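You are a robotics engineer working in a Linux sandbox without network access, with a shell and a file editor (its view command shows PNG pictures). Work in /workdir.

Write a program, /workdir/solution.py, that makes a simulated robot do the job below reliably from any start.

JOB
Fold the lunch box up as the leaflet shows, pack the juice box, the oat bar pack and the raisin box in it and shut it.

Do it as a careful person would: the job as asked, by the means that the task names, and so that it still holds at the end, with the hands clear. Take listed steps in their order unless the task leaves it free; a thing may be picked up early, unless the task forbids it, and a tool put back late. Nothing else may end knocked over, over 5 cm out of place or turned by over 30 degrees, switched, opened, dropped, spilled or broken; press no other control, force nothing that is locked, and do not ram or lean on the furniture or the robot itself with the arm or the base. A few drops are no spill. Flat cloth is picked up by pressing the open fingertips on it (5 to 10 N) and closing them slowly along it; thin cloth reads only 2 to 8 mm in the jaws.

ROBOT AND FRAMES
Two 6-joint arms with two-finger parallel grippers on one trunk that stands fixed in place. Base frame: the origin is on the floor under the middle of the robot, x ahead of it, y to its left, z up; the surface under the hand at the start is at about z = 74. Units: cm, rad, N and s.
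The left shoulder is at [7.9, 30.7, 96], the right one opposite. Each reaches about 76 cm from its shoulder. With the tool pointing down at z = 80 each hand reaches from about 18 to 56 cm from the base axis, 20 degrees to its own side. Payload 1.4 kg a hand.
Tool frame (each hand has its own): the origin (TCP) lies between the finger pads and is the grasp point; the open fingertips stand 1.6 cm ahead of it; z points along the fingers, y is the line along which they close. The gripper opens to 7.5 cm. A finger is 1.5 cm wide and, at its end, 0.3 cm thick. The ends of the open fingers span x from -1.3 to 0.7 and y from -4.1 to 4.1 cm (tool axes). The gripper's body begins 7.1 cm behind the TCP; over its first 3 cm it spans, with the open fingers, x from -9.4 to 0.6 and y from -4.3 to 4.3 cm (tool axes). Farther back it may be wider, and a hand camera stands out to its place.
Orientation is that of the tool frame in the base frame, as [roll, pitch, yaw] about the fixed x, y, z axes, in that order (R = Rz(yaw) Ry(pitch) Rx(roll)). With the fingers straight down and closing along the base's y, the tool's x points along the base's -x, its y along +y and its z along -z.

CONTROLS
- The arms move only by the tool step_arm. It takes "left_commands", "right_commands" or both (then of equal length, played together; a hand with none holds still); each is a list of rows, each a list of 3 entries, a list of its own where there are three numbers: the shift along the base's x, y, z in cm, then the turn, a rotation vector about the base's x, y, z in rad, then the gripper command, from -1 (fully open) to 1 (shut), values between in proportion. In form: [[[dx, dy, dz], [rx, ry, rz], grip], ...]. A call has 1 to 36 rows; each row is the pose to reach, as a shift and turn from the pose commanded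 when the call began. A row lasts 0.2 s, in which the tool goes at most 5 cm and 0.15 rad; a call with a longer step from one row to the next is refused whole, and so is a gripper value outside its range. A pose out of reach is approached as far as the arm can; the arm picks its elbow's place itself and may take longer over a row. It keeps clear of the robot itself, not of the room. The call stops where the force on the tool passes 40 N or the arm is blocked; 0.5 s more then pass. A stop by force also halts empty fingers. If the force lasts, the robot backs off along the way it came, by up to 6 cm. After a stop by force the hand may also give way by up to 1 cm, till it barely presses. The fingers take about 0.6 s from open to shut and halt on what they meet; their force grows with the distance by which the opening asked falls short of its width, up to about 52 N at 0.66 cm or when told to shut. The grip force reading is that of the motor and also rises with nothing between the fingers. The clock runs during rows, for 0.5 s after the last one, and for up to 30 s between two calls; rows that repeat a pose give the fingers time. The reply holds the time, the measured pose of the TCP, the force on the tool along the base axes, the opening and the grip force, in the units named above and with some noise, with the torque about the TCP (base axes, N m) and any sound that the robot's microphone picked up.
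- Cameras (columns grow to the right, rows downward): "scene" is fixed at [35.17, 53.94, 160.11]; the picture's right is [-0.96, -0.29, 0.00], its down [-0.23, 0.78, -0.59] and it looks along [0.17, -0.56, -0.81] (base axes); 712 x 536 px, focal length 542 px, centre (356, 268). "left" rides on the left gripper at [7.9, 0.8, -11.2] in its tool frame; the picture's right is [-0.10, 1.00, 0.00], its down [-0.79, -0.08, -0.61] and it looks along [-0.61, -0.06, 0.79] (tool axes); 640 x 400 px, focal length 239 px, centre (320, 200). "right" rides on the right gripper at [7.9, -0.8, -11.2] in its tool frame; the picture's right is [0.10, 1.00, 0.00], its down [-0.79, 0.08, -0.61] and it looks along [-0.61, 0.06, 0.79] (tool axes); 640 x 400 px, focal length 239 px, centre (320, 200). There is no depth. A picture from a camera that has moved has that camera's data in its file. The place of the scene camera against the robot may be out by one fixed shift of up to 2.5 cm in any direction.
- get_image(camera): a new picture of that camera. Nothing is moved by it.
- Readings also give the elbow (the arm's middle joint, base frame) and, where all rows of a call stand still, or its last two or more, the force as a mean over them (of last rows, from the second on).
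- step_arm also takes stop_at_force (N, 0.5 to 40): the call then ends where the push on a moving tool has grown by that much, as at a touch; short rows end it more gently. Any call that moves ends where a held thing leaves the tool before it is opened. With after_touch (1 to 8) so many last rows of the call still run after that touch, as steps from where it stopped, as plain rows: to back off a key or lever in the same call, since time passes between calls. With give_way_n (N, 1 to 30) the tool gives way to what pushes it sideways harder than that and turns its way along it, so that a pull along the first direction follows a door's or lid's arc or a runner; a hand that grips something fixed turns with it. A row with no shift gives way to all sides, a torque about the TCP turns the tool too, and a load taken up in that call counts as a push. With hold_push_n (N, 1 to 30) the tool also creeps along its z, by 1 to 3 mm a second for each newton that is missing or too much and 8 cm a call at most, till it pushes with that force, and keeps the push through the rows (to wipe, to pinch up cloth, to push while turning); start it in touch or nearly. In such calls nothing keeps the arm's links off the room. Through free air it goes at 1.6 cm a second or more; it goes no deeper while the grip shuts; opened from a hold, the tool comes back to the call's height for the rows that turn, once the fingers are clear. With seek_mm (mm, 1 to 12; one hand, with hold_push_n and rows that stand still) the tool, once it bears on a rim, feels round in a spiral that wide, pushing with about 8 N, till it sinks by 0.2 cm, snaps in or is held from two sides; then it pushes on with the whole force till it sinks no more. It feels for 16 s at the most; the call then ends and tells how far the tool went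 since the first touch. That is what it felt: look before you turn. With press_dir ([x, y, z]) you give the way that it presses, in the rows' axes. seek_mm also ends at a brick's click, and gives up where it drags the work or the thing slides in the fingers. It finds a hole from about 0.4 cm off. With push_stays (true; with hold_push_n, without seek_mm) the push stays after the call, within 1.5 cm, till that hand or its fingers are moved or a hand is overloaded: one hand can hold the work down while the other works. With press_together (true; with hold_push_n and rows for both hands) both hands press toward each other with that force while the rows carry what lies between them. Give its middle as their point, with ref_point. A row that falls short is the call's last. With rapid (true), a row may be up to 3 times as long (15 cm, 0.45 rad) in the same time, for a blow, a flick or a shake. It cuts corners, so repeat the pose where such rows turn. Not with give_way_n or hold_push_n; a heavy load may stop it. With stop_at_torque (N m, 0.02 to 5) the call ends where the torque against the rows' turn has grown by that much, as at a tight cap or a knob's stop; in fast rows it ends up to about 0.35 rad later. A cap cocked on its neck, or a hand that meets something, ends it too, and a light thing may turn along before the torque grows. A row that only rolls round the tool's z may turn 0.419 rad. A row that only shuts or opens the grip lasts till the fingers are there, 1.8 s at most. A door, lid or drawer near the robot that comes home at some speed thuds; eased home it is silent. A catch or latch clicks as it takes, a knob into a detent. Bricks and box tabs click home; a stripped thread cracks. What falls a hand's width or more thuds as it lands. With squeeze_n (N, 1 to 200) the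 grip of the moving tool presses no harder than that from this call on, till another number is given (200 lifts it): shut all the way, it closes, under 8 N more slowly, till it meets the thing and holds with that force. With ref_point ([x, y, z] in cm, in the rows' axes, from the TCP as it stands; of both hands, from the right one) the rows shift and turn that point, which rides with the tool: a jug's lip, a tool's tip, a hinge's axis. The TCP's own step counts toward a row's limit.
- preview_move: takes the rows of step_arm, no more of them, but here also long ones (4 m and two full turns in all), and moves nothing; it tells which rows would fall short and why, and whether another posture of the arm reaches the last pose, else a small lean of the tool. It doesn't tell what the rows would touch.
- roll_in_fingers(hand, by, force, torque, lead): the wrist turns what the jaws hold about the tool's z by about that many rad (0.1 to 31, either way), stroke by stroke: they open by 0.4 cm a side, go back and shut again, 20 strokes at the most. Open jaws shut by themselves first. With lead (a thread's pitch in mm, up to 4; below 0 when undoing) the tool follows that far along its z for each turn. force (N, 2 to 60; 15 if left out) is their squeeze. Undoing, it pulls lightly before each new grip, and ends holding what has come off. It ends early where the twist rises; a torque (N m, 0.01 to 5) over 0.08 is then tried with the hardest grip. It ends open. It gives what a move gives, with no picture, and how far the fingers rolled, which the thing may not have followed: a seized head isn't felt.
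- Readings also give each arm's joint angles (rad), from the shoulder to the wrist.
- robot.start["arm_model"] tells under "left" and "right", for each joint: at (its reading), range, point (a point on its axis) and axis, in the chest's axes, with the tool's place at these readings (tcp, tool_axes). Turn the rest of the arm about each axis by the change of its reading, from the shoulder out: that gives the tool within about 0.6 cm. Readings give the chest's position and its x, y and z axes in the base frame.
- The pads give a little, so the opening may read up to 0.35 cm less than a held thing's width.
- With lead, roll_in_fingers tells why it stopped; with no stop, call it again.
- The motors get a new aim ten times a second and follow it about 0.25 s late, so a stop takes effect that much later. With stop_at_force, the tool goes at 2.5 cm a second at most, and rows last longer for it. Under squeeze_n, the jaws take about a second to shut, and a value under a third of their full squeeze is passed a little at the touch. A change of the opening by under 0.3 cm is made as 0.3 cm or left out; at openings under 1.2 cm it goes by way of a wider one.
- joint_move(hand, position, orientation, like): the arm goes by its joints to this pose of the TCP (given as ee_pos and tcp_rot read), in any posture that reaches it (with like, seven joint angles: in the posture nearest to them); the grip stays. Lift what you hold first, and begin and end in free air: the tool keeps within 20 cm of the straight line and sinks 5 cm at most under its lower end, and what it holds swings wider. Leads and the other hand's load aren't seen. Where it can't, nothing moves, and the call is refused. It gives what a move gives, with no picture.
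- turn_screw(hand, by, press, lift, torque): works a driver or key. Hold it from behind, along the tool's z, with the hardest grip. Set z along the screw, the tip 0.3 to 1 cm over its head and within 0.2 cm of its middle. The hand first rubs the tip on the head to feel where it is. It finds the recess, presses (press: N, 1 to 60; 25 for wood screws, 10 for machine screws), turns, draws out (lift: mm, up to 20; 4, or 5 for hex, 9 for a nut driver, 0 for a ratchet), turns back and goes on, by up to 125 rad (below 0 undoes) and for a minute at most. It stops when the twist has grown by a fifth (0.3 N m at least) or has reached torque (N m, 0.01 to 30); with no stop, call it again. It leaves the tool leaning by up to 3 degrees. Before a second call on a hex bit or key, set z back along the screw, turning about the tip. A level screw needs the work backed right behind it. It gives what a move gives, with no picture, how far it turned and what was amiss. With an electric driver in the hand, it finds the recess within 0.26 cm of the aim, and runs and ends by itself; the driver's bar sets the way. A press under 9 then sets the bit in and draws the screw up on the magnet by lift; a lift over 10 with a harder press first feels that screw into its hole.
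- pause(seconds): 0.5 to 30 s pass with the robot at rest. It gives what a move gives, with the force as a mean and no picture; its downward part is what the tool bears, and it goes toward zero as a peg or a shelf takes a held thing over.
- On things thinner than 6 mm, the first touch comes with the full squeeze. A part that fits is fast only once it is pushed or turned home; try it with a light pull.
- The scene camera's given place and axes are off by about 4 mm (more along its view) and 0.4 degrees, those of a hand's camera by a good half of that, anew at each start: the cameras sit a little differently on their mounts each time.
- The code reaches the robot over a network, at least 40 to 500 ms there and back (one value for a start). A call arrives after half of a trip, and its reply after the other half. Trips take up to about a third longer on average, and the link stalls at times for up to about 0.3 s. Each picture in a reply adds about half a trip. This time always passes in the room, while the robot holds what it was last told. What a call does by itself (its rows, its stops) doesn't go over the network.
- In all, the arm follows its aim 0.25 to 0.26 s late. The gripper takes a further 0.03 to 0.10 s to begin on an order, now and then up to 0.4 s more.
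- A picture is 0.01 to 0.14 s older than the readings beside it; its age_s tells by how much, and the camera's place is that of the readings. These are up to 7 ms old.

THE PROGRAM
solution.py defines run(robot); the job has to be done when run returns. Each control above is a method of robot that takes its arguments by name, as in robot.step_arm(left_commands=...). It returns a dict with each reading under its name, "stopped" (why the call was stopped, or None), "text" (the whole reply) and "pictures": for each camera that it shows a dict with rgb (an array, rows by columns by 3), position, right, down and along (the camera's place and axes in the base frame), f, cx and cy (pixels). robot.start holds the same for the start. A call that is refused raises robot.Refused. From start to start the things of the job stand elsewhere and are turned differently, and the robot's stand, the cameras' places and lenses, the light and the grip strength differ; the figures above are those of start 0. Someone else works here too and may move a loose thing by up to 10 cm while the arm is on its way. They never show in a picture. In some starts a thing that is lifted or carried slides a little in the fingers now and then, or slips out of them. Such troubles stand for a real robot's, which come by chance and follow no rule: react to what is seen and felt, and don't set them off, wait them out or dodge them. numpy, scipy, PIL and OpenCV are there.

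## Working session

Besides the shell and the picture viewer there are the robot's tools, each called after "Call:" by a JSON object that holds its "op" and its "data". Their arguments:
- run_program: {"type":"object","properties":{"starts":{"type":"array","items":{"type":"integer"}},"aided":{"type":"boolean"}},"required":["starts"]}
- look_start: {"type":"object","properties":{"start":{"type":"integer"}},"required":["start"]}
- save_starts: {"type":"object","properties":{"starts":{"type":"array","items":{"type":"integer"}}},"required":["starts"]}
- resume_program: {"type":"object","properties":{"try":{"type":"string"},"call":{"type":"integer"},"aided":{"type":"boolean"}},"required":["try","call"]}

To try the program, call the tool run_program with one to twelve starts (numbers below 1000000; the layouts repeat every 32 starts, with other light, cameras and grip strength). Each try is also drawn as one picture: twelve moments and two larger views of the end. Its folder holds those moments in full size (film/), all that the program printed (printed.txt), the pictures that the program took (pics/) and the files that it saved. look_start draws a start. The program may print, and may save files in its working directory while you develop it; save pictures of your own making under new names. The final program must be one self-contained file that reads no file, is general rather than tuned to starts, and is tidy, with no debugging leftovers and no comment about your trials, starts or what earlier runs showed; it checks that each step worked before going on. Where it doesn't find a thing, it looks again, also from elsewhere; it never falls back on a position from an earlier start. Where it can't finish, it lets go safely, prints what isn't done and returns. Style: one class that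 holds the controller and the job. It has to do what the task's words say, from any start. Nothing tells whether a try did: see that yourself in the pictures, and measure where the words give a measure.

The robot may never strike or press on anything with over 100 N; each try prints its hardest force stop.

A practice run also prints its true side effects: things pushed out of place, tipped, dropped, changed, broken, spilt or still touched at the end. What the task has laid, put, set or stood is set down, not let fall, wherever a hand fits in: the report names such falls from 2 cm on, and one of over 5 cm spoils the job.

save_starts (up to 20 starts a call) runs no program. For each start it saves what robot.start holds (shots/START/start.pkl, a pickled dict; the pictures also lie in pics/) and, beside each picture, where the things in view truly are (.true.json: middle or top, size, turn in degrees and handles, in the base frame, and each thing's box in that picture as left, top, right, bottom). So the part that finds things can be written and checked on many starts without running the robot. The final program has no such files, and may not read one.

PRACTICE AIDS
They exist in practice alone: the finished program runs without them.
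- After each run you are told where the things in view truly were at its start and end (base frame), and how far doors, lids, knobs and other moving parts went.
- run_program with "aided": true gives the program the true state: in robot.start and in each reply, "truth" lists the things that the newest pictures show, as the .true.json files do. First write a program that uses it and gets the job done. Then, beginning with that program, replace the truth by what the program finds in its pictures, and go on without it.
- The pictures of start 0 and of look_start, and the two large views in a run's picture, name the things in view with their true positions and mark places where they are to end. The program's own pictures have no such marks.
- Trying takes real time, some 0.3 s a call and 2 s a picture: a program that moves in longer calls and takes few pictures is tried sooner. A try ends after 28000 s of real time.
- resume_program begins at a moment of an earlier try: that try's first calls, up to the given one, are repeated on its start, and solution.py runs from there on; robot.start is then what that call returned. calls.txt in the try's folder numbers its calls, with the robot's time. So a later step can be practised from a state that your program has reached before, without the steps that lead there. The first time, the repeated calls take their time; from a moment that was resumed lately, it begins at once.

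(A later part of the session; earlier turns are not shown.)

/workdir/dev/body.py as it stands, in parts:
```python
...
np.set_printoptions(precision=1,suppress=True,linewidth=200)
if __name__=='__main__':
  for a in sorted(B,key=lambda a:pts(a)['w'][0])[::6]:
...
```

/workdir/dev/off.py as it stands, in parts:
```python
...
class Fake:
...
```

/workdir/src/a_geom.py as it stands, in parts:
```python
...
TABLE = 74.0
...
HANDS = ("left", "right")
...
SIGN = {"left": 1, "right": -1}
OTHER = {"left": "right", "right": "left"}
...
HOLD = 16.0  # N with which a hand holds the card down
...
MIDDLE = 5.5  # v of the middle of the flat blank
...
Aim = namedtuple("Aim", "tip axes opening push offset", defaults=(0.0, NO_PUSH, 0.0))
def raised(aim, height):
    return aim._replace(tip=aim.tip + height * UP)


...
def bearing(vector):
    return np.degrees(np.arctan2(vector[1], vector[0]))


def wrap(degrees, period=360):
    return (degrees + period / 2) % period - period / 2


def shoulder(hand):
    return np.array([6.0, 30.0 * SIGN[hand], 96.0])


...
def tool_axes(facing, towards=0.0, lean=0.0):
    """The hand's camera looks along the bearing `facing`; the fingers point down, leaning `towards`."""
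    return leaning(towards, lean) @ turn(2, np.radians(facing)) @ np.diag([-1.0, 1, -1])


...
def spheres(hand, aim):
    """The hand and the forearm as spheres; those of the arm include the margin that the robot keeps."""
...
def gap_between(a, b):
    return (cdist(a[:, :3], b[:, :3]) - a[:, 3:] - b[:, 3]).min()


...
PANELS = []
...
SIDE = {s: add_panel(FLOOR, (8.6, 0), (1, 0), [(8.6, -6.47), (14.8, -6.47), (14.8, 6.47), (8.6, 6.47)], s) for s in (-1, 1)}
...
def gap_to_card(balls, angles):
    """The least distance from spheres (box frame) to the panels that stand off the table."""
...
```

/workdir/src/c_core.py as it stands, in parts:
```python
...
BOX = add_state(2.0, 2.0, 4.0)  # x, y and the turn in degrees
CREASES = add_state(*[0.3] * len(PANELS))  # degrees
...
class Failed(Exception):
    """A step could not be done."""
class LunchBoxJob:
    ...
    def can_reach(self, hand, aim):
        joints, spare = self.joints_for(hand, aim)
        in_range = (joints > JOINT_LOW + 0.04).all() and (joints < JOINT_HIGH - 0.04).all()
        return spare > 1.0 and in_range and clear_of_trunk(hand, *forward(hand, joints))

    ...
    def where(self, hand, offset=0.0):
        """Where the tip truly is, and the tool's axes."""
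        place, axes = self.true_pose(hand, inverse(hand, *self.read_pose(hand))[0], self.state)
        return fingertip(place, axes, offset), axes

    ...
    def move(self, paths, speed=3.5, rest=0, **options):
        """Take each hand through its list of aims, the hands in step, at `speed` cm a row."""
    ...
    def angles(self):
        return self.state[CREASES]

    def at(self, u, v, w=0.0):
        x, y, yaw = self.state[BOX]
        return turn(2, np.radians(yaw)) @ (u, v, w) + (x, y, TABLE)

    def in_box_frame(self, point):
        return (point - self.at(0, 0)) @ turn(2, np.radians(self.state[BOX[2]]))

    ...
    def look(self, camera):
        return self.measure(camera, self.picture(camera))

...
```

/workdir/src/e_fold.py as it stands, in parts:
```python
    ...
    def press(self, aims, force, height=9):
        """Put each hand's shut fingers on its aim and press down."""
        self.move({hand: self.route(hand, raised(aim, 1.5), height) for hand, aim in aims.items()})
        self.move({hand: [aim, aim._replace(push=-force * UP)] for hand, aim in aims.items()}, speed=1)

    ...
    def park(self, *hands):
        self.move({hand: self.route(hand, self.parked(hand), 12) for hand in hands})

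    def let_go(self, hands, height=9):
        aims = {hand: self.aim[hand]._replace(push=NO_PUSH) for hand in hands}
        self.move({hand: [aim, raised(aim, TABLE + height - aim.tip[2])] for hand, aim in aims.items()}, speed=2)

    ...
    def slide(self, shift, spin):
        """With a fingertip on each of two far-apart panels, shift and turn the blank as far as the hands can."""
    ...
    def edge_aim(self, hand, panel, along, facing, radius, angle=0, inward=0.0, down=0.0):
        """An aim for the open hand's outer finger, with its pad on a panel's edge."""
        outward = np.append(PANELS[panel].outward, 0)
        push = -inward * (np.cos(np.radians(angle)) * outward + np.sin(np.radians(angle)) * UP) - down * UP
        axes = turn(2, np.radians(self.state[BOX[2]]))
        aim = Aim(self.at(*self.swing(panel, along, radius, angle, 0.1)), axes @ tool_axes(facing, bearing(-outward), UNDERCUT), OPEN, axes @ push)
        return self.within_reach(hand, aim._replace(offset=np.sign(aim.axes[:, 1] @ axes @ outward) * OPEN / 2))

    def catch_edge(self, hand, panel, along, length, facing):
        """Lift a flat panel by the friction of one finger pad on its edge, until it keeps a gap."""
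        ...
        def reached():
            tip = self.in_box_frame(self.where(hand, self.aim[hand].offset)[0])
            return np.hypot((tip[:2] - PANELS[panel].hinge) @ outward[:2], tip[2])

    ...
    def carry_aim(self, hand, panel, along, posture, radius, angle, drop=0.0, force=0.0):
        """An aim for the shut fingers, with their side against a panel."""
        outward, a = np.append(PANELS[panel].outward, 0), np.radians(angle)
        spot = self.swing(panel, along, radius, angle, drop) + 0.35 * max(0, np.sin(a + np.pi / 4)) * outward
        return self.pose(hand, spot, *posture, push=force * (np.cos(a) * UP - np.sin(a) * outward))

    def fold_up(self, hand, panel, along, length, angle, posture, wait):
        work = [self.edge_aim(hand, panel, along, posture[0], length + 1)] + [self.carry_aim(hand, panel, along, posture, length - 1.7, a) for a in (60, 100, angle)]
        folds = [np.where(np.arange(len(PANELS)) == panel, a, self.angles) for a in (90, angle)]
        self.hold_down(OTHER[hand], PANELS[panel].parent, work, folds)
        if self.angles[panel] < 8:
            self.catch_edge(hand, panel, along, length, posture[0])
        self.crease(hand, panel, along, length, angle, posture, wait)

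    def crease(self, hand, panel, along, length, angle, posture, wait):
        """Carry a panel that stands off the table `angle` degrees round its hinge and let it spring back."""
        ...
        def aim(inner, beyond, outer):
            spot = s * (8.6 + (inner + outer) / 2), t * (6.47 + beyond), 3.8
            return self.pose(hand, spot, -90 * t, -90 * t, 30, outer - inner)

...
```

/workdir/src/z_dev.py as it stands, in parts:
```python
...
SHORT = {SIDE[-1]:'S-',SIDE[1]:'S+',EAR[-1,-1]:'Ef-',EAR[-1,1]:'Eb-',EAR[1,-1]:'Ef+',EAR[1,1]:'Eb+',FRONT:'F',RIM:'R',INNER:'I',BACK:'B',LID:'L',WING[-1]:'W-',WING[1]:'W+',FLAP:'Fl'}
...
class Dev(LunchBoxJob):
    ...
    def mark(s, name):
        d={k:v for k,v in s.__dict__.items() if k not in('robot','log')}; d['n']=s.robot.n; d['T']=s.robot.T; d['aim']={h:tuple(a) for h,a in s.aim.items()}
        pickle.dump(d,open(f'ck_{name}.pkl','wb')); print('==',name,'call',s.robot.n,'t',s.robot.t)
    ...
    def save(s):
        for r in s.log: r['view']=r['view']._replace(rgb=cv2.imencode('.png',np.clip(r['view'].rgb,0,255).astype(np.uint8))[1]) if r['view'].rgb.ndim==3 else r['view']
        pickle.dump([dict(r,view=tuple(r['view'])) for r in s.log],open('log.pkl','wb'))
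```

```bash
cd /workdir; cat src/d_job.py; cat src/e_fold.py; cat src/z_dev.py; cat dev/f4.py dev/f1.py dev/off.py
```

```text
    # ------------------------------------------------------------ getting ready

    def calibrate(self):
        """Look at the flat blank from several postures of each arm."""
        middle = self.at(0, 4)
        for hand in HANDS:
            self.move({hand: [self.parked(hand)]})
        for hand in HANDS:
            views = []
            for shift, height, facing in ((0, 17, 0), (4, 11, 65), (-4, 12, -65), (-8, 8, 0)):
                spot = middle + (0, -4 * SIGN[hand] * 0 + shift, height)
                spot = spot + heading(bearing(shoulder(hand) - spot)) * max(0, np.linalg.norm((spot - shoulder(hand))[:2]) - 50)
                outward = bearing(spot - shoulder(hand))
                self.move({hand: [self.within_reach(hand, Aim(spot, tool_axes(outward + facing, outward, 12), OPEN))]}, rest=3)
                views.append(self.picture(hand))
                self.measure(hand, views[-1])
            self.find_fingertips(hand, views)
            self.move({hand: [self.parked(hand)]})

    @staticmethod
    def parked(hand):
        return Aim(np.array([26.0, 36.0 * SIGN[hand], TABLE + 20]), tool_axes(0), OPEN)

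    # ------------------------------------------------------------ holding and sliding the card

    def press(self, aims, force, height=9):
        """Put each hand's shut fingers on its aim and press down."""
        self.move({hand: self.route(hand, raised(aim, 1.5), height) for hand, aim in aims.items()})
        self.move({hand: [aim, aim._replace(push=-force * UP)] for hand, aim in aims.items()}, speed=1)

    def hold_down(self, hand, panel, work, folds):
        """Press `panel` to the table, clear of the other hand at the aims `work` and of the card at the angles `folds`."""
        other = np.vstack([spheres(OTHER[hand], aim) for aim in work])
        (u0, v0), (u1, v1) = PANELS[panel].outline.min(0) + 2.2, PANELS[panel].outline.max(0) - 2.2

        def merit(aim):
            balls = spheres(hand, aim)
            local = np.c_[self.in_box_frame(balls[:, :3]), balls[:, 3]]
            over_table = (local[:, 2] - local[:, 3])[np.linalg.norm(balls[:, :3] - aim.tip, axis=1) > 3].min()
            room = min(gap_between(balls, other), min(gap_to_card(local, angles) for angles in folds) + 1.5, over_table + 1.5, 3.5)
            off_line = abs(np.cross(aim.tip - work[0].tip, work[0].axes[:, 1])[2])
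            return room - aim.axes[2, 2] - 0.12 * off_line

        aims = []
        for u, v in product(np.linspace(u0, u1, 5), np.linspace(v0, v1, 3)):
            tip = self.at(u, v, 0.2)
            outward = bearing(tip - shoulder(hand))
            aims += [Aim(tip, tool_axes(outward + a, outward + b, lean)) for a, b, lean in product((-90, -45, 0, 45), (-30, 0, 30, 60), (20, 32, 44)) for a, b in [(-SIGN[hand] * a, -SIGN[hand] * b)]]
        best = max((aim for aim in aims if self.can_reach(hand, aim)), key=merit, default=None)
        print('   pin', best and (self.in_box_frame(best.tip), round(merit(best), 2), round(bearing(-best.axes[:, 0])), round(bearing(best.axes[:, 2])), round(np.degrees(np.arccos(-best.axes[2, 2])))))
        if best is None or merit(best) < 0.5:
            raise Failed("there is no room to hold the card down")
        self.park(OTHER[hand])
        self.press({hand: best}, HOLD)

    def park(self, *hands):
        self.move({hand: self.route(hand, self.parked(hand), 12) for hand in hands})

    def let_go(self, hands, height=9):
        aims = {hand: self.aim[hand]._replace(push=NO_PUSH) for hand in hands}
        self.move({hand: [aim, raised(aim, TABLE + height - aim.tip[2])] for hand, aim in aims.items()}, speed=2)

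    def sliding_track(self, hand, tips):
        """Aims for a fingertip along `tips`, as far as the hand can follow them."""
        tracks = []
        for facing in (0, -45, -90):
            tracks.append([])
            for tip in tips:
                aims = (Aim(tip, tool_axes(facing * SIGN[hand], bearing(tip - shoulder(hand)), lean)) for lean in (15, 10, 5, 0, 20, 25, 30, 35))
                aim = next((aim for aim in aims if self.can_reach(hand, aim)), None)
                if aim is None or tip[0] < self.edge + 2.5 or np.linalg.norm((tip - shoulder(hand))[:2]) < 24:
                    break
                tracks[-1].append(aim)
        return max(tracks, key=len)

    def slide(self, shift, spin):
        """With a fingertip on each of two far-apart panels, shift and turn the blank as far as the hands can."""
        middle, parts, tracks = self.at(0, MIDDLE), np.linspace(0, 1, 13), {hand: [] for hand in HANDS}
        for panel, axes in zip(PANELS, panel_frames(self.angles)[0]):
            spot = self.at(*panel.outline.mean(0), 0.2)
            tips = [middle + part * shift + turn(2, np.radians(part * spin)) @ (spot - middle) for part in parts]
            for hand in HANDS if np.ptp(panel.outline, axis=0).min() > 3 and axes[2, 2] > 0.99 else ():
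                tracks[hand].append([(aim, spheres(hand, aim)) for aim in self.sliding_track(hand, tips)])

        def merit(pair):
            fits = [np.linalg.norm(a.tip - b.tip) > 22 and a.tip[1] > b.tip[1] + 8 and gap_between(p, q) > 2.5 for (a, p), (b, q) in zip(*pair)]
            steps = (fits + [False]).index(False)
            return steps, steps and np.linalg.norm(pair[0][0][0].tip - pair[1][0][0].tip)

        pair = max(((a, b) for a in tracks["left"] for b in tracks["right"]), key=merit)
        steps = merit(pair)[0]
        if steps < 2:
            return False
        paths = {hand: [aim for aim, _ in track[:steps]] for hand, track in zip(HANDS, pair)}
        self.press({hand: path[0] for hand, path in paths.items()}, SLIDE_PRESS)
        before = np.array([self.where(hand)[0] for hand in HANDS])
        self.drag(paths)
        after = np.array([self.where(hand)[0] for hand in HANDS])
        self.let_go(HANDS, 12)
        turned = wrap(bearing(after[0] - after[1]) - bearing(before[0] - before[1]))
        self.state[BOX[:2]] = (after.mean(0) + turn(2, np.radians(turned)) @ (self.at(0, 0) - before.mean(0)))[:2]
        self.state[BOX[2]] = wrap(self.state[BOX[2]] + turned)
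        self.loosen(1.5, 3 + 0.1 * abs(turned))
        return True

    def drag(self, paths):
        """Draw pressing fingertips along their paths, and pull harder where they trail at the end."""
        pulls = {}
        for hand, path in paths.items():
            ways = np.diff([aim.tip for aim in path], axis=0)
            pulls[hand] = [aim._replace(push=SLIDE_PRESS * (0.45 * way / (np.linalg.norm(way) + 0.03) - UP)) for aim, way in zip(path[1:], ways)]
        self.move(pulls, speed=1.5, rest=1)

    # ------------------------------------------------------------ folding

    @staticmethod
    def swing(panel, along, radius, angle, drop=0.0):
        """The spot (box frame) `angle` degrees round a hinge that lies on the table."""
        _, hinge, outward, _ = PANELS[panel]
        c, s = np.cos(np.radians(angle)), np.sin(np.radians(angle))
        return (*(hinge + along * np.abs(outward[::-1]) + radius * c * outward), radius * s - drop)

    def edge_aim(self, hand, panel, along, facing, radius, angle=0, inward=0.0, down=0.0):
        """An aim for the open hand's outer finger, with its pad on a panel's edge."""
        outward = np.append(PANELS[panel].outward, 0)
        push = -inward * (np.cos(np.radians(angle)) * outward + np.sin(np.radians(angle)) * UP) - down * UP
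        axes = turn(2, np.radians(self.state[BOX[2]]))
        aim = Aim(self.at(*self.swing(panel, along, radius, angle, 0.1)), axes @ tool_axes(facing, bearing(-outward), UNDERCUT), OPEN, axes @ push)
        return self.within_reach(hand, aim._replace(offset=np.sign(aim.axes[:, 1] @ axes @ outward) * OPEN / 2))

    def catch_edge(self, hand, panel, along, length, facing):
        """Lift a flat panel by the friction of one finger pad on its edge, until it keeps a gap."""
        outward, aim = np.append(PANELS[panel].outward, 0), partial(self.edge_aim, hand, panel, along, facing)

        def reached():
            tip = self.in_box_frame(self.where(hand, self.aim[hand].offset)[0])
            return np.hypot((tip[:2] - PANELS[panel].hinge) @ outward[:2], tip[2])

        for attempt, force in enumerate((7, 8.5, 10, 8)):
            self.move({hand: self.route(hand, raised(aim(length + 1), 5), 9 if attempt == 0 else 5)}, rest=2)
            self.look(hand)
            self.move({hand: [raised(aim(length + 1), 1)]})
            self.move({hand: [aim(length + 1, 0, 0, 1.5), aim(length - 0.3, 0, 0, 1.5), aim(length - 0.3, 0, force, 1.5)]}, speed=0.4, rest=1)
            touch = reached()
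            self.move({hand: [aim(length - 0.3, angle, force, -min(angle / 7, 1.5)) for angle in (0, 7, 14, 22, 30)]}, speed=0.4)
            print('   catch', SHORT[panel], force, '%.2f %.2f' % (touch - length, reached() - length))
            self.loosen(0.2, 0.7)
            if reached() > touch - 0.7 and reached() > length - 1.2:
                self.move({hand: [aim(length - 0.3, 30), raised(aim(length + 1, 25), 1), raised(aim(length + 1, 25), 3)]}, speed=1.5)
                self.expect(CREASES[panel], 11, 3)
                return
        raise Failed("a panel's edge could not be lifted")

    def carry_aim(self, hand, panel, along, posture, radius, angle, drop=0.0, force=0.0):
        """An aim for the shut fingers, with their side against a panel."""
        outward, a = np.append(PANELS[panel].outward, 0), np.radians(angle)
        spot = self.swing(panel, along, radius, angle, drop) + 0.35 * max(0, np.sin(a + np.pi / 4)) * outward
        return self.pose(hand, spot, *posture, push=force * (np.cos(a) * UP - np.sin(a) * outward))

    def fold_up(self, hand, panel, along, length, angle, posture, wait):
        work = [self.edge_aim(hand, panel, along, posture[0], length + 1)] + [self.carry_aim(hand, panel, along, posture, length - 1.7, a) for a in (60, 100, angle)]
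        folds = [np.where(np.arange(len(PANELS)) == panel, a, self.angles) for a in (90, angle)]
        self.hold_down(OTHER[hand], PANELS[panel].parent, work, folds)
        if self.angles[panel] < 8:
            self.catch_edge(hand, panel, along, length, posture[0])
        self.crease(hand, panel, along, length, angle, posture, wait)

    def crease(self, hand, panel, along, length, angle, posture, wait):
        """Carry a panel that stands off the table `angle` degrees round its hinge and let it spring back."""
        aim, start = partial(self.carry_aim, hand, panel, along, posture), self.angles[panel]

        def carrying(angle):
            return aim(length - 0.7, angle, 1.1, 1.5) if angle < 80 else aim(length - 1.7, angle, 0, 2.2)

        outside = aim(length + 1.5, start, 1.1)
        self.move({hand: [raised(outside, 5)._replace(opening=self.aim[hand].opening), raised(outside, 5), outside]})
        arc = [carrying(a) for a in np.linspace(start, angle, int((angle - start) / 10))]
        self.move({hand: arc}, speed=0.7, rest=int(5 * wait))
        self.st(hand); self.peek('held', hand)
        rest = 0.6 * angle - 5
        back = [aim(length - 1.7, a) for a in np.linspace(angle, rest - 12, 5)]
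        clear = aim(length + 1, rest - 25)
        self.move({hand: back + [clear, raised(clear, 5)]}, speed=1.5, rest=2)
        self.expect(CREASES[panel], rest, 8)
        self.loosen(0.3, 1)
        self.look(hand)

    def fold_ear(self, hand, s, t, gap):
        """One finger sweeps the ear round; the other backs the side, and the two close to `gap`."""

        def aim(inner, beyond, outer):
            spot = s * (8.6 + (inner + outer) / 2), t * (6.47 + beyond), 3.8
            return self.pose(hand, spot, -90 * t, -90 * t, 30, outer - inner)

        self.move({hand: self.route(hand, raised(aim(3.0, 5.2, 4.4), 6), 9)}, rest=2)
        self.look(hand)
        sweep = [aim(*step) for step in ((3.0, 5.2, 4.4), (0.5, 5.1, 2.4), (-2.0, 4.4, 2.3), (-3.7, 2.8, 2.3), (-4.2, 1.0, 2.3), (-3.9, -1.0, 1.8))]
        self.move({hand: sweep[:1]})
        for a in sweep[1:]:
            self.move({hand: [a]}, speed=0.7); self.peek('', hand)
        self.move({hand: [aim(-3.2, -2.4, 1.0), aim(0.2 - gap, -3.0, 0.2)]}, speed=0.7, rest=5)
        self.st(hand); self.peek('pinched', hand)
        self.move({hand: [aim(-3.2, -2.4, 1.4)] + sweep[:1:-1] + [aim(-1.0, 6.5, 2.3), raised(aim(-1.0, 6.5, 2.3), 6)]}, speed=1.5, rest=2)
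        self.expect(CREASES[EAR[s, t]], 85, 10)
        self.cov[CREASES[SIDE[s]], CREASES[SIDE[s]]] += 5**2
        self.loosen(0.2, 1)
        self.look(hand)


import pickle, os, time
np.set_printoptions(precision=2, suppress=True, linewidth=220)
TRUE_NAMES = {SIDE[-1]:'left side',SIDE[1]:'right side',EAR[-1,-1]:'left front ear',EAR[-1,1]:'left back ear',EAR[1,-1]:'right front ear',EAR[1,1]:'right back ear',FRONT:'front wall',RIM:'wall top',INNER:'inner wall',BACK:'back wall',LID:'lid',WING[-1]:'left lid wing',WING[1]:'right lid wing',FLAP:'lid flap'}
SHORT = {SIDE[-1]:'S-',SIDE[1]:'S+',EAR[-1,-1]:'Ef-',EAR[-1,1]:'Eb-',EAR[1,-1]:'Ef+',EAR[1,1]:'Eb+',FRONT:'F',RIM:'R',INNER:'I',BACK:'B',LID:'L',WING[-1]:'W-',WING[1]:'W+',FLAP:'Fl'}
class Spy:
    def __init__(s, robot):
        s.robot=robot; s.start=robot.start; s.Refused=robot.Refused; s.n=0; s.T={}; s.fresh={}; s.note(robot.start); s.t=0
    def note(s, r):
        if r.get('truth'):
            s.fresh={t['name'].replace('lunch box ',''):t for t in r['truth']}; s.T.update(s.fresh)
        s.t=r.get('time',getattr(s,'t',0))
        extra={k:v for k,v in r.items() if not(k.startswith(('left_','right_','chest','left joints','right joints')) or k in('text','time','pictures','truth','arm_model')) and v}
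        if extra: print('   !', s.n, str(extra).replace('hand out of reach, approached as far as the arm can','')[:200])
        return r
    def __getattr__(s, name):
        def call(**kw):
            s.n+=1; return s.note(getattr(s.robot,name)(**kw))
        return call
class Dev(LunchBoxJob):
    use_truth=False; quiet=False
    def __init__(s, robot, resume=None):
        spy=Spy(robot); s.log=[]
        if resume:
            d=pickle.load(open(resume,'rb')); spy.n=d.pop('n'); spy.T=d.pop('T'); s.gains={c:np.float32([.96,1,1.04]) for c in('scene',*HANDS)}; s.__dict__.update(d); s.robot=spy; s.aim={h:Aim(*a[:3],a[3] if np.ndim(a[3]) else -a[3]*UP,*a[4:]) for h,a in s.aim.items()}
        else: super().__init__(spy)
    def mark(s, name):
        d={k:v for k,v in s.__dict__.items() if k not in('robot','log')}; d['n']=s.robot.n; d['T']=s.robot.T; d['aim']={h:tuple(a) for h,a in s.aim.items()}
        pickle.dump(d,open(f'ck_{name}.pkl','wb')); print('==',name,'call',s.robot.n,'t',s.robot.t)
    def true_angles(s): return {i:s.robot.fresh[n]['now'] for i,n in TRUE_NAMES.items() if n in s.robot.fresh}
    def measure(s, camera, view):
        ta=s.true_angles(); rec=dict(n=s.robot.n,camera=camera,view=view,state=s.state.copy(),cov=s.cov.copy(),truth=dict(s.robot.fresh),cit=s.camera_in_tool); s.log.append(rec)
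        if s.use_truth:
            for i,a in ta.items(): s.expect(CREASES[i],a,.7)
        fit_box.debug=None; before=s.state[BOX].copy()
        f=super().measure(camera, view); rec['after']=s.state.copy(); rec['dbg']=fit_box.debug
        b=s.robot.fresh.get('lunch box')
        if not s.quiet or not f:
            dbg=fit_box.debug
            print(' look',s.robot.n,camera[0],'%d/%d'%(dbg[1].sum(),dbg[2].sum()) if dbg else '', 'box' if f else 'BAD',s.state[BOX].round(1),b and '(%s %s %s t%s)'%(*b['centre'][:2],b['yaw'],b['tilt']),
              ' '.join('%s%.0f'%(SHORT[i]+'=',s.angles[i])+('(%.0f)'%ta[i] if i in ta and abs(ta[i]-s.angles[i])>1.5 else '') for i in SHORT if abs(s.angles[i]-rec['state'][CREASES[i]])>1.5 or abs(ta.get(i,s.angles[i])-s.angles[i])>3))
        return f
    def peek(s, tag='', camera='scene'):
        s.robot.get_image(camera=camera); b=s.robot.fresh.get('lunch box')
        print(' peek',s.robot.n,tag,b and '(%s %s %s t%s)'%(*b['centre'][:2],b['yaw'],b['tilt']),' '.join('%s=%.0f'%(SHORT[i],a) for i,a in s.true_angles().items() if abs(a)>1.5))
    def st(s, h, tag=''):
        tip,ax=s.where(h,s.aim[h].offset); print('  ',tag,h[0],'aim',s.in_box_frame(s.aim[h].tip),'err',tip-s.aim[h].tip,'lean %.0f'%np.degrees(np.arccos(-ax[2,2])),'F',s.reading[h+'_wrist_force'],'w',s.reading[h+'_gripper_width'])
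    def save(s):
        for r in s.log: r['view']=r['view']._replace(rgb=cv2.imencode('.png',np.clip(r['view'].rgb,0,255).astype(np.uint8))[1]) if r['view'].rgb.ndim==3 else r['view']
        pickle.dump([dict(r,view=tuple(r['view'])) for r in s.log],open('log.pkl','wb'))
def run(robot):
    j=Dev(robot,'/workdir/runs/028_start22/ck_far.pkl'); j.use_truth=True; j.edge=19
    try:
        j.fold_up('left',SIDE[1],1,6.2,152,(-90,0,0),2)
        j.let_go(['right'])
        for place,yaw in (((39,23),0),):
            shift=np.append(place,TABLE)-j.at(0,MIDDLE); spin=wrap(yaw-j.state[BOX[2]]); t=time.time()
            j.park(*HANDS); ok=j.slide(shift,spin); print('slide',shift,round(spin),ok,j.state[BOX],[j.in_box_frame(j.aim[h].tip)[:2] for h in HANDS],round(time.time()-t))
            for h in HANDS: j.look(h)
        j.mark('far')
        j.fold_up('left',SIDE[-1],1,6.2,152,(-90,0,0),2)
        j.mark('near')
    finally: j.save()
def run(robot):
    j=Dev(robot); j.use_truth=True
    try:
        b=j.robot.T['lunch box']; j.state[BOX]=[*b['centre'][:2],b['yaw']]; j.expect(BOX,j.state[BOX],[.3,.3,.5])
        j.calibrate()
        for h in HANDS: print(h,np.degrees(j.state[OFFSETS[h]]),j.state[SHIFT[h]],j.state[MOUNT[h][3:]],np.sqrt(np.diag(j.cov))[MOUNT[h][3:]])
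        j.mark('cal')
        # one hand, open fingers: does the blank turn?
        h='left'
        a=j.pose(h,(0,3,.15),-30,opening=OPEN)
        j.move({h:j.route(h,a._replace(tip=a.tip+2*UP),10)},rest=2); j.st(h); j.look(h)
        a=j.pose(h,(0,3,.15),-30,opening=OPEN)
        j.move({h:[a,a._replace(press=12)]},speed=1); j.st(h)
        j.move({h:[j.pose(h,(0,3,.15),-50,opening=OPEN,press=12)]},speed=1); j.st(h); j.peek('rolled -20')
        j.move({h:j.route(h,j.parked(h),10)})
    finally: j.save()
import pickle,json,glob,sys,time
src=''.join(open(f).read() for f in sorted(glob.glob('/workdir/src/[a-x]_*.py'))+['/workdir/src/z_dev.py'])
exec(compile(src,'sol','exec'))
POSES=pickle.load(open('/workdir/dev/poses.pkl','rb'))
def start(k): return pickle.load(open(f'/workdir/shots/{k}/start.pkl','rb'))
def truepose(k): p=POSES[k]; return np.array([p[0],p[1],np.degrees(p[2])])
class Fake:
    def __init__(s,k): s.start=start(k); s.Refused=Exception
def rundir(n): return sorted(glob.glob('/workdir/runs/%03d_*'%n))
def load_log(d):
    L=pickle.load(open(d+'/log.pkl','rb'))
    for r in L: v=r['view']; r['view']=View(cv2.imdecode(v[0],1),*v[1:])
    return L
```

```bash
cd /workdir; ls runs | tail -20; ls start0/pics; ls runs/028_start22 runs/028_start22/pics | head -60; cat mont
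```

```text
012_start22
012_start6
013_start22
014_start22
015_start22
016_start22
017_start22
018_start22
019_start22
020_start22
021_start22
022_start22
023_start22
024_start22
025_start22
026_start22
027_start22
028_start22
029_start22
030_start22
000_left.json
000_left.png
000_right.json
000_right.png
000_scene.json
000_scene.png
runs/028_start22:
calls.txt
ck_far.pkl
ck_pos.pkl
film
film.png
log.pkl
pics
printed.txt
solution.py

runs/028_start22/pics:
045_right.json
045_right.png
053_left.json
053_left.png
054_right.json
054_right.png
061_left.json
061_left.png
068_left.json
068_left.png
079_left.json
079_left.png
081_left.json
081_left.png
#!/usr/bin/env python3
# mont run cols scale items...   items: pic numbers like 15 or 15:x0,y0,x1,y1
import sys,glob,cv2,numpy as np
run=sys.argv[1]
run=sorted(glob.glob('/workdir/runs/*'),key=lambda p:int(p.split('/')[-1].split('_')[0]))[int(run)] if run.startswith('-') else glob.glob(f'/workdir/runs/{int(run):03d}_*')[0]
cols=int(sys.argv[2]);sc=float(sys.argv[3]);ims=[]
items=sys.argv[4:] or [p.split('/')[-1][:-4] for p in sorted(glob.glob(run+'/pics/*.png')) if not p.split('/')[-1].startswith('000')]
for it in items:
    n,_,crop=it.partition(':')
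    f=(glob.glob(f'{run}/pics/{int(n):03d}_*.png') if n.isdigit() else glob.glob(f'{run}/pics/{n}.png')+glob.glob(f'{run}/{n}*.png')+glob.glob(f'{run}/{n}*.jpg'))[0]
    im=cv2.imread(f)
    if crop: a,b,c,d=map(int,crop.split(','));im=im[b:d,a:c]
    im=cv2.resize(im,None,fx=sc,fy=sc,interpolation=cv2.INTER_CUBIC if sc>1 else cv2.INTER_AREA)
    cv2.putText(im,f.split('/')[-1][:-4],(4,16),0,.55,(0,255,255),1,cv2.LINE_AA);ims.append(im)
h=max(i.shape[0] for i in ims);w=max(i.shape[1] for i in ims)
W=np.zeros((h*((len(ims)+cols-1)//cols),w*cols,3),np.uint8)
for k,i in enumerate(ims): W[k//cols*h:k//cols*h+i.shape[0],k%cols*w:k%cols*w+i.shape[1]]=i
cv2.imwrite('/workdir/dev/v.png',W)
```

View /workdir/start0/pics/000_scene.png

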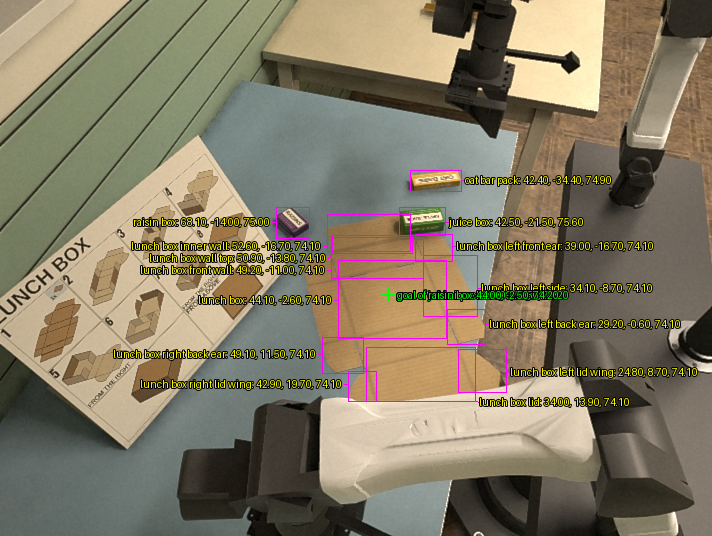

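```bash
cd /workdir; cat > dev/f4.py <<'E'
def run(robot):
    j=Dev(robot,'/workdir/runs/028_start22/ck_far.pkl'); j.use_truth=True; j.edge=19
    try:
        j.fold_up('left',SIDE[1],1,6.2,152,(-90,0,0),2)
        j.park('left'); j.let_go(['right']); j.park('right')
        for place,yaw in (((39,23),0),):
            shift=np.append(place,TABLE)-j.at(0,MIDDLE); spin=wrap(yaw-j.state[BOX[2]]); t=time.time()
            ok=j.slide(shift,spin); print('slide',shift,round(spin),ok,j.state[BOX],[j.in_box_frame(j.aim[h].tip)[:2] for h in HANDS],round(time.time()-t))
            for h in HANDS: j.look(h)
        j.mark('far')
        j.fold_up('left',SIDE[-1],1,6.2,152,(-90,0,0),2)
        j.mark('near')
    finally: j.save()
E
./mk f4
```

```text
(no output)
```

Call:
{"op": "resume_program", "data": {"try": "028_start22", "call": 59, "aided": true}}

```text
start 22: the program crashed; ended at 260 s after 40 calls; force stops 0; side effects: lunch box is still touched; lunch box left side is still touched; picture: runs/031_start22/film.png
truly, at the start (base frame, cm): lunch box middle [38.9, 14.1, 74.1], turned 13.0 degrees; juice box middle [52.2, -18.5, 75.5], turned -35.0 degrees; lunch box inside top [38.9, 14.2, 74.2], turned 13.0 degrees; oat bar pack middle [36.4, -24.3, 74.9], turned -127.0 degrees; raisin box middle [22.9, -16.9, 75.0], turned 37.0 degrees; lunch box left side middle [27.5, 11.4, 74.1], turned to -0.0 degrees (shut 90.0, open 0.0); lunch box left front ear middle [29.6, 2.3, 74.1], turned to -0.0 degrees (shut 90.0, open 0.0); lunch box left back ear middle [25.4, 20.6, 74.1], turned to 0.0 degrees (shut 90.0, open 0.0); lunch box front wall middle [41.1, 4.5, 74.1], turned to -0.0 degrees (shut 90.0, open 0.0); lunch box back wall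 middle [36.7, 23.6, 74.1], turned to -0.0 degrees (shut 90.0, open 0.0); lunch box wall top middle [41.9, 1.2, 74.1], turned to -0.0 degrees (shut 90.0, open 0.0); lunch box inner wall middle [42.6, -2.0, 74.1], turned to -0.0 degrees (shut 90.0, open 0.0); lunch box right side middle [50.3, 16.7, 74.1], turned to -0.0 degrees (shut 90.0, open 0.0); lunch box left lid wing middle [24.2, 30.8, 74.1], turned to 0.0 degrees (shut 90.0, open 0.0); lunch box lid middle [34.6, 32.8, 74.1], turned to 0.0 degrees (shut 90.0, open 0.0); lunch box right front ear middle [52.4, 7.5, 74.1], turned to -0.0 degrees (shut 90.0, open 0.0)
truly, at the end (base frame, cm): lunch box middle [40.7, 17.9, 74.1], turned -4.0 degrees; juice box middle [52.2, -18.5, 75.5], turned -35.0 degrees; lunch box inside top [40.7, 18.0, 74.2], turned -4.0 degrees; oat bar pack middle [36.4, -24.3, 74.9], turned -127.0 degrees; raisin box middle [22.9, -16.9, 75.0], turned 37.0 degrees; lunch box left side middle [29.4, 18.7, 75.6], turned to 28.5 degrees (shut 90.0, open 0.0); lunch box right front ear middle [49.2, 7.9, 77.1], turned to -0.6 degrees (shut 90.0, open 0.0); lunch box right side middle [49.8, 17.3, 77.2], turned to 79.9 degrees (shut 90.0, open 0.0); lunch box front wall middle [40.0, 8.1, 74.1], turned to 0.0 degrees (shut 90.0, open 0.0); lunch box wall top middle [39.8, 4.8, 74.1], turned to -0.0 degrees (shut 90.0, open 0.0); lunch box left back ear middle [30.0, 28.1, 75.6], turned to 0.1 degrees (shut 90.0, open 0.0); lunch box left front ear middle [28.7, 9.3, 75.6], turned to 0.1 degrees (shut 90.0, open 0.0); lunch box inner wall middle [39.5, 1.5, 74.1], turned to 0.0 degrees (shut 90.0, open 0.0); lunch box back wall middle [41.3, 27.7, 74.1], turned to 0.0 degrees (shut 90.0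, open 0.0); lunch box right back ear middle [50.5, 26.6, 77.1], turned to -0.6 degrees (shut 90.0, open 0.0); lunch box left lid wing middle [31.5, 38.2, 74.1], turned to 0.0 degrees (shut 90.0, open 0.0)
truly, parts that move: lunch box left side turns from 90 (shut) to 0 (open) degrees: -0 at the start, -0 to 28.5 on the way, 28.5 at the end; lunch box left front ear turns from 90 (shut) to 0 (open) degrees: -0 at the start, -0 to 0.1 on the way, 0.1 at the end; lunch box left back ear turns from 90 (shut) to 0 (open) degrees: 0 at the start, 0 to 0.1 on the way, 0.1 at the end; lunch box front wall turns from 90 (shut) to 0 (open) degrees: -0 at the start, -0.1 to 0.1 on the way, 0 at the end; lunch box back wall turns from 90 (shut) to 0 (open) degrees: -0 at the start, -0 to 0.1 on the way, 0 at the end; lunch box wall top turns from 90 (shut) to 0 (open) degrees: -0 at the start, -0 to -0 on the way, -0 at the end; lunch box inner wall turns from 90 (shut) to 0 (open) degrees: -0 at the start, -0 to 0.1 on the way, 0 at the end; lunch box right side turns from 90 (shut) to 0 (open) degrees: -0 at the start, -0 to 142.3 on the way, 79.9 at the end
   pin (array([-6.4, -0. ,  0.2]), np.float64(4.23), 109, 32, 32)
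    l aim [4.63 1.   2.11] err [0.29 0.07 0.58] lean 1 F [1.5, 0.8, 4.3] w 0.0
 peek 65 held (37.1 17.2 1.0 t0) S+=142 Ef+=-9 Eb+=-9
 look 67 l 129/148 box [37.4 17.4  1.3] (37.2 17.2 1.0 t0) S+=80
slide [1.77 0.11 0.  ] -1 True [38.82 17.32  1.02] [array([ 0.69, 28.58]), array([ -0.11, -16.28])] 14
 look 75 l 105/138 box [38.5 17.6  0.8] (38.4 17.4 1.0 t0) 
 look 76 r 129/198 box [38.5 17.5  0.7] (38.4 17.4 1.0 t0) 
== far call 76 t 197.3
   pin (array([ 6.4, -4.5,  0.2]), np.float64(1.52), 39, 78, 44)
 look 81 l 114/165 box [38.4 17.5  0.7] (38.4 17.4 1.0 t0) 
   catch S- 7 -0.49 -2.76
 look 86 l 111/159 box [38.8 17.5 -0.2] (38.7 17.6 0.0 t0) 
   catch S- 8.5 -0.73 -2.76
 look 91 l 104/161 box [39.5 17.7 -1.5] (39.5 17.8 -2.0 t0) 
   catch S- 10 -1.13 -2.18
 look 96 l 105/164 BAD [39.5 17.7 -1.5] (40.5 17.9 -4.0 t0) S-=2
   catch S- 8 -1.32 -1.25
Traceback (most recent call last):
  File "solution.py", line 951, in run
    j.fold_up('left',SIDE[-1],1,6.2,152,(-90,0,0),2)
    ~~~~~~~~~^^^^^^^^^^^^^^^^^^^^^^^^^^^^^^^^^^^^^^^
  File "solution.py", line 847, in fold_up
    self.catch_edge(hand, panel, along, length, posture[0])
    ~~~~~~~~~~~~~~~^^^^^^^^^^^^^^^^^^^^^^^^^^^^^^^^^^^^^^^^
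  File "solution.py", line 834, in catch_edge
    raise Failed("a panel's edge could not be lifted")
<run_path>.Failed: a panel's edge could not be lifted
```

View /workdir/runs/031_start22/film.png

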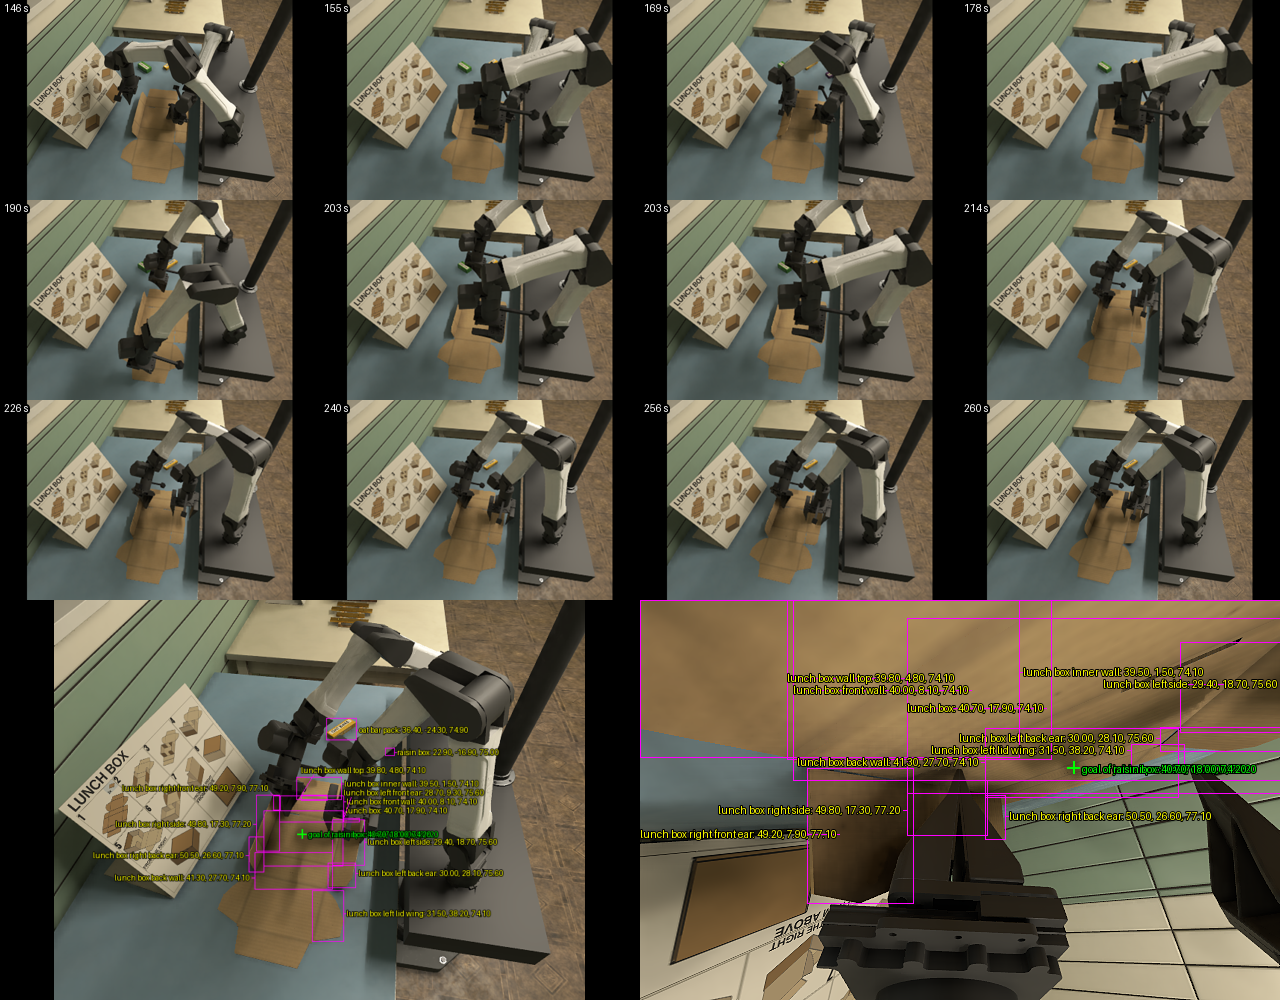

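```bash
cd /workdir; cat > /tmp/p.py <<'E'
import re
s=open('src/e_fold.py').read()
a=s.index('    def hold_down('); b=s.index('    def park(')
s=s[:a]+'''    def room_for(self, hand, aim, other, folds):
        """How far a hand stays from the spheres `other`, the table, and the card at each of the angles `folds`."""
        balls = spheres(hand, aim)
        local = np.c_[self.in_box_frame(balls[:, :3]), balls[:, 3]]
        over_table = (local[:, 2] - local[:, 3])[np.linalg.norm(balls[:, :3] - aim.tip, axis=1) > 3].min()
        return min(gap_between(balls, other), min(gap_to_card(local, angles) for angles in folds) + 2.5, over_table + 2)

    def best_hold(self, hand, spots, work, folds):
        """The aim on one of `spots` that keeps clearest of the other hand at the aims `work`, and its room."""
        other, aims = np.vstack([spheres(OTHER[hand], aim) for aim in work]), []
        for spot, facing, towards, lean in product(spots, (-90, -60, -30, 0, 30, 60), (-30, 0, 30, 60), (12, 24, 34, 44)):
            tip = self.at(*spot, 0.2)
            outward = bearing(tip - shoulder(hand))
            aims.append(Aim(tip, tool_axes(outward - SIGN[hand] * facing, outward - SIGN[hand] * towards, lean)))
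        rooms = [(aim, self.room_for(hand, aim, other, folds)) for aim in aims if self.can_reach(hand, aim)]
        return max(rooms, key=lambda pair: min(pair[1], 4) - pair[0].axes[2, 2], default=(None, 0))

    def hold_down(self, hand, spots, work, folds):
        """Press the card to the table for the other hand's work."""
        best, room = self.best_hold(hand, spots, work, folds)
        print('   pin', best and (self.in_box_frame(best.tip), round(room, 2), round(bearing(-best.axes[:, 0])), round(bearing(best.axes[:, 2])), round(np.degrees(np.arccos(-best.axes[2, 2])))))
        if room < 1.5:
            raise Failed("there is no room to hold the card down")
        self.park(OTHER[hand])
        self.press({hand: best}, HOLD)

'''+s[b:]
open('src/e_fold.py','w').write(s)
E
python3 /tmp/p.py; cd dev; cat > t10.py <<'E'
from off import *
j=LunchBoxJob(Fake(22))
def desc(b): a,r=b; return 'none' if a is None else '%s r%.1f f%.0f t%.0f l%.0f'%(j.in_box_frame(a.tip)[:2].round(1),r,bearing(-a.axes[:,0]),bearing(a.axes[:,2]),np.degrees(np.arccos(-a.axes[2,2])))
def ang(**k):
    a=np.zeros(len(PANELS))
    for i,n in SHORT.items():
        a[i]=k.get(n.replace('+','p').replace('-','m'),0)
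    return a
if __name__=='__main__':
  for yc in (18,10,2):
    j.state[BOX]=(38.5,yc,0)
    for s,other in ((1,0),(-1,0),(1,80),(-1,80)):
      for hand,fac in (('left',-90),('right',90)):
        t=SIGN[hand]
        try:
            j.state[CREASES]=0; j.state[CREASES[SIDE[-s]]]=other
            folds=[np.where(np.arange(len(PANELS))==SIDE[s],a,j.angles) for a in (90,145)]
            w1=[j.edge_aim(hand,SIDE[s],-1*t,fac,7.2),j.edge_aim(hand,SIDE[s],-1*t,fac,6,30)]
            w2=[j.carry_aim(hand,SIDE[s],4*t,(fac,fac,20),4.5,a) for a in (20,60,100,150)]
            spots=[(-s*u,-v*t) for u in (1,4) for v in (1,2.5)]
            t0=time.time()
            print(yc,s,other,hand,desc(j.best_hold(OTHER[hand],spots,w1+w2,folds)),'%.1fs'%(time.time()-t0))
        except Failed as e: print(yc,s,other,hand,e)
E
python3 t10.py
```

```text
18 1 0 left [-4. -1.] r4.4 f119 t29 l34 1.4s
18 1 0 right [-4.   2.5] r4.2 f72 t-18 l24 1.8s
18 -1 0 left [ 4.  -2.5] r2.5 f14 t81 l44 1.1s
18 -1 0 right [4.  2.5] r2.5 f-7 t-75 l44 1.9s
18 1 80 left [-4. -1.] r3.4 f128 t89 l44 1.4s
18 1 80 right [-4.   2.5] r2.8 f76 t12 l34 1.5s
18 -1 80 left [ 4.  -2.5] r2.4 f111 t111 l44 1.2s
18 -1 80 right [4.  2.5] r2.3 f-36 t-75 l44 1.6s
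10 1 0 left [-4. -1.] r4.3 f114 t24 l34 1.2s
10 1 0 right [-4.   2.5] r4.0 f63 t-2 l34 1.2s
10 -1 0 left [ 4.  -2.5] r4.0 f38 t106 l44 1.7s
10 -1 0 right [4.  2.5] r2.6 f-18 t-86 l44 2.0s
10 1 80 left [-4.  -2.5] r3.2 f-15 t53 l44 2.1s
10 1 80 right [-4.   2.5] r2.7 f-96 t-32 l34 1.7s
10 -1 80 left [ 1.  -2.5] r2.6 f41 t108 l44 1.4s
10 -1 80 right [4.  2.5] r1.9 f-18 t-86 l44 1.4s
2 1 0 left [-4. -1.] r4.3 f-47 t17 l34 1.7s
2 1 0 right [-4.  1.] r4.3 f51 t-13 l34 1.5s
2 -1 0 left [ 4.  -2.5] r4.0 f31 t99 l44 1.3s
2 -1 0 right [4.  2.5] r3.7 f-27 t-95 l44 1.2s
2 1 80 left [-1.  -2.5] r2.9 f108 t43 l34 1.6s
2 1 80 right [-4.   2.5] r2.8 f-76 t-12 l34 1.6s
2 -1 80 left [ 1.  -2.5] r2.5 f34 t101 l44 1.9s
2 -1 80 right [4.  2.5] r2.7 f-56 t-95 l44 1.7s
```

```bash
cd /workdir; cat > /tmp/p.py <<'E'
s=open('src/e_fold.py').read()
a=s.index('    def fold_up('); b=s.index('    def crease(')
s=s[:a]+'''    def folded(self, panel, *angles):
        return [np.where(np.arange(len(PANELS)) == panel, angle, self.angles) for angle in angles]

    def fold_up(self, panel, length, catch_at, carry_at, spots, angle):
        """Raise a flat panel with the left hand while the right holds the card down at one of `spots`."""
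        posture = -90, -90, 20
        work = [self.edge_aim("left", panel, catch_at, -90, length + 1)] + [self.carry_aim("left", panel, carry_at, posture, length - 1.7, a) for a in (20, 60, 100, angle)]
        self.hold_down("right", spots, work, self.folded(panel, 90, angle - 8))
        if self.angles[panel] < 8:
            self.catch_edge("left", panel, catch_at, length, -90)
        self.crease("left", panel, carry_at, length, angle, posture, 2)
        self.release("right")

'''+s[b:]
s=s.replace('''    def park(self, *hands):''','''    def against_hold(self, hand, aims, **options):
        """Move one hand while the other, which holds the card down, takes up part of its push."""
        hold = self.aim[OTHER[hand]]
        self.move({hand: aims, OTHER[hand]: [hold._replace(push=np.append(-0.55 * aim.push[:2], -HOLD)) for aim in aims]}, **options)

    def release(self, hand):
        self.park(OTHER[hand])
        self.let_go([hand])
        self.park(hand)

    def park(self, *hands):''')
s=s.replace('self.move({hand: [aim(length + 1, 0, 0, 1.5), aim(length - 0.3, 0, 0, 1.5), aim(length - 0.3, 0, force, 1.5)]}, speed=0.4, rest=1)','self.against_hold(hand, [aim(length + 1, 0, 0, 1.5), aim(length - 0.3, 0, 0, 1.5), aim(length - 0.3, 0, force, 1.5)], speed=0.4, rest=1)')
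s=s.replace('self.move({hand: [aim(length - 0.3, angle, force, -min(angle / 7, 1.5)) for angle in (0, 7, 14, 22, 30)]}, speed=0.4)','self.against_hold(hand, [aim(length - 0.3, angle, force, -min(angle / 7, 1.5)) for angle in (0, 7, 14, 22, 30)], speed=0.4)')
s=s.replace('''            if reached() > touch - 0.7 and reached() > length - 1.2:
                self.move({hand: [aim(length - 0.3, 30), raised(aim(length + 1, 25), 1), raised(aim(length + 1, 25), 3)]}, speed=1.5)
''','''            held = reached() > touch - 0.7 and reached() > length - 1.5
            self.against_hold(hand, [aim(length - 0.3, 30), raised(aim(length + 1, 25), 1), raised(aim(length + 1, 25), 3)], speed=1.5)
            if held:
''')
s=s.replace("rest = 0.6 * angle - 5","rest = 0.53 * angle")
open('src/e_fold.py','w').write(s)
E
python3 /tmp/p.py; cat > dev/f4.py <<'E'
def run(robot):
    j=Dev(robot,'/workdir/runs/031_start22/ck_far.pkl'); j.use_truth=True; j.edge=19
    try:
        j.park(*HANDS)
        shift=np.array([38.5,12,TABLE])-j.at(0,0); print(j.slide(shift,-j.state[BOX[2]]))
        for h in HANDS: j.look(h)
        j.park(*HANDS)
        j.mark('a')
        s=-1
        j.fold_up(SIDE[s],6.2,-1,3.5,[(-s*u,v) for u in (1,4) for v in (-1,-2.5)],152)
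        j.mark('near')
    finally: j.save()
E
./mk f4
```

```text
(no output)
```

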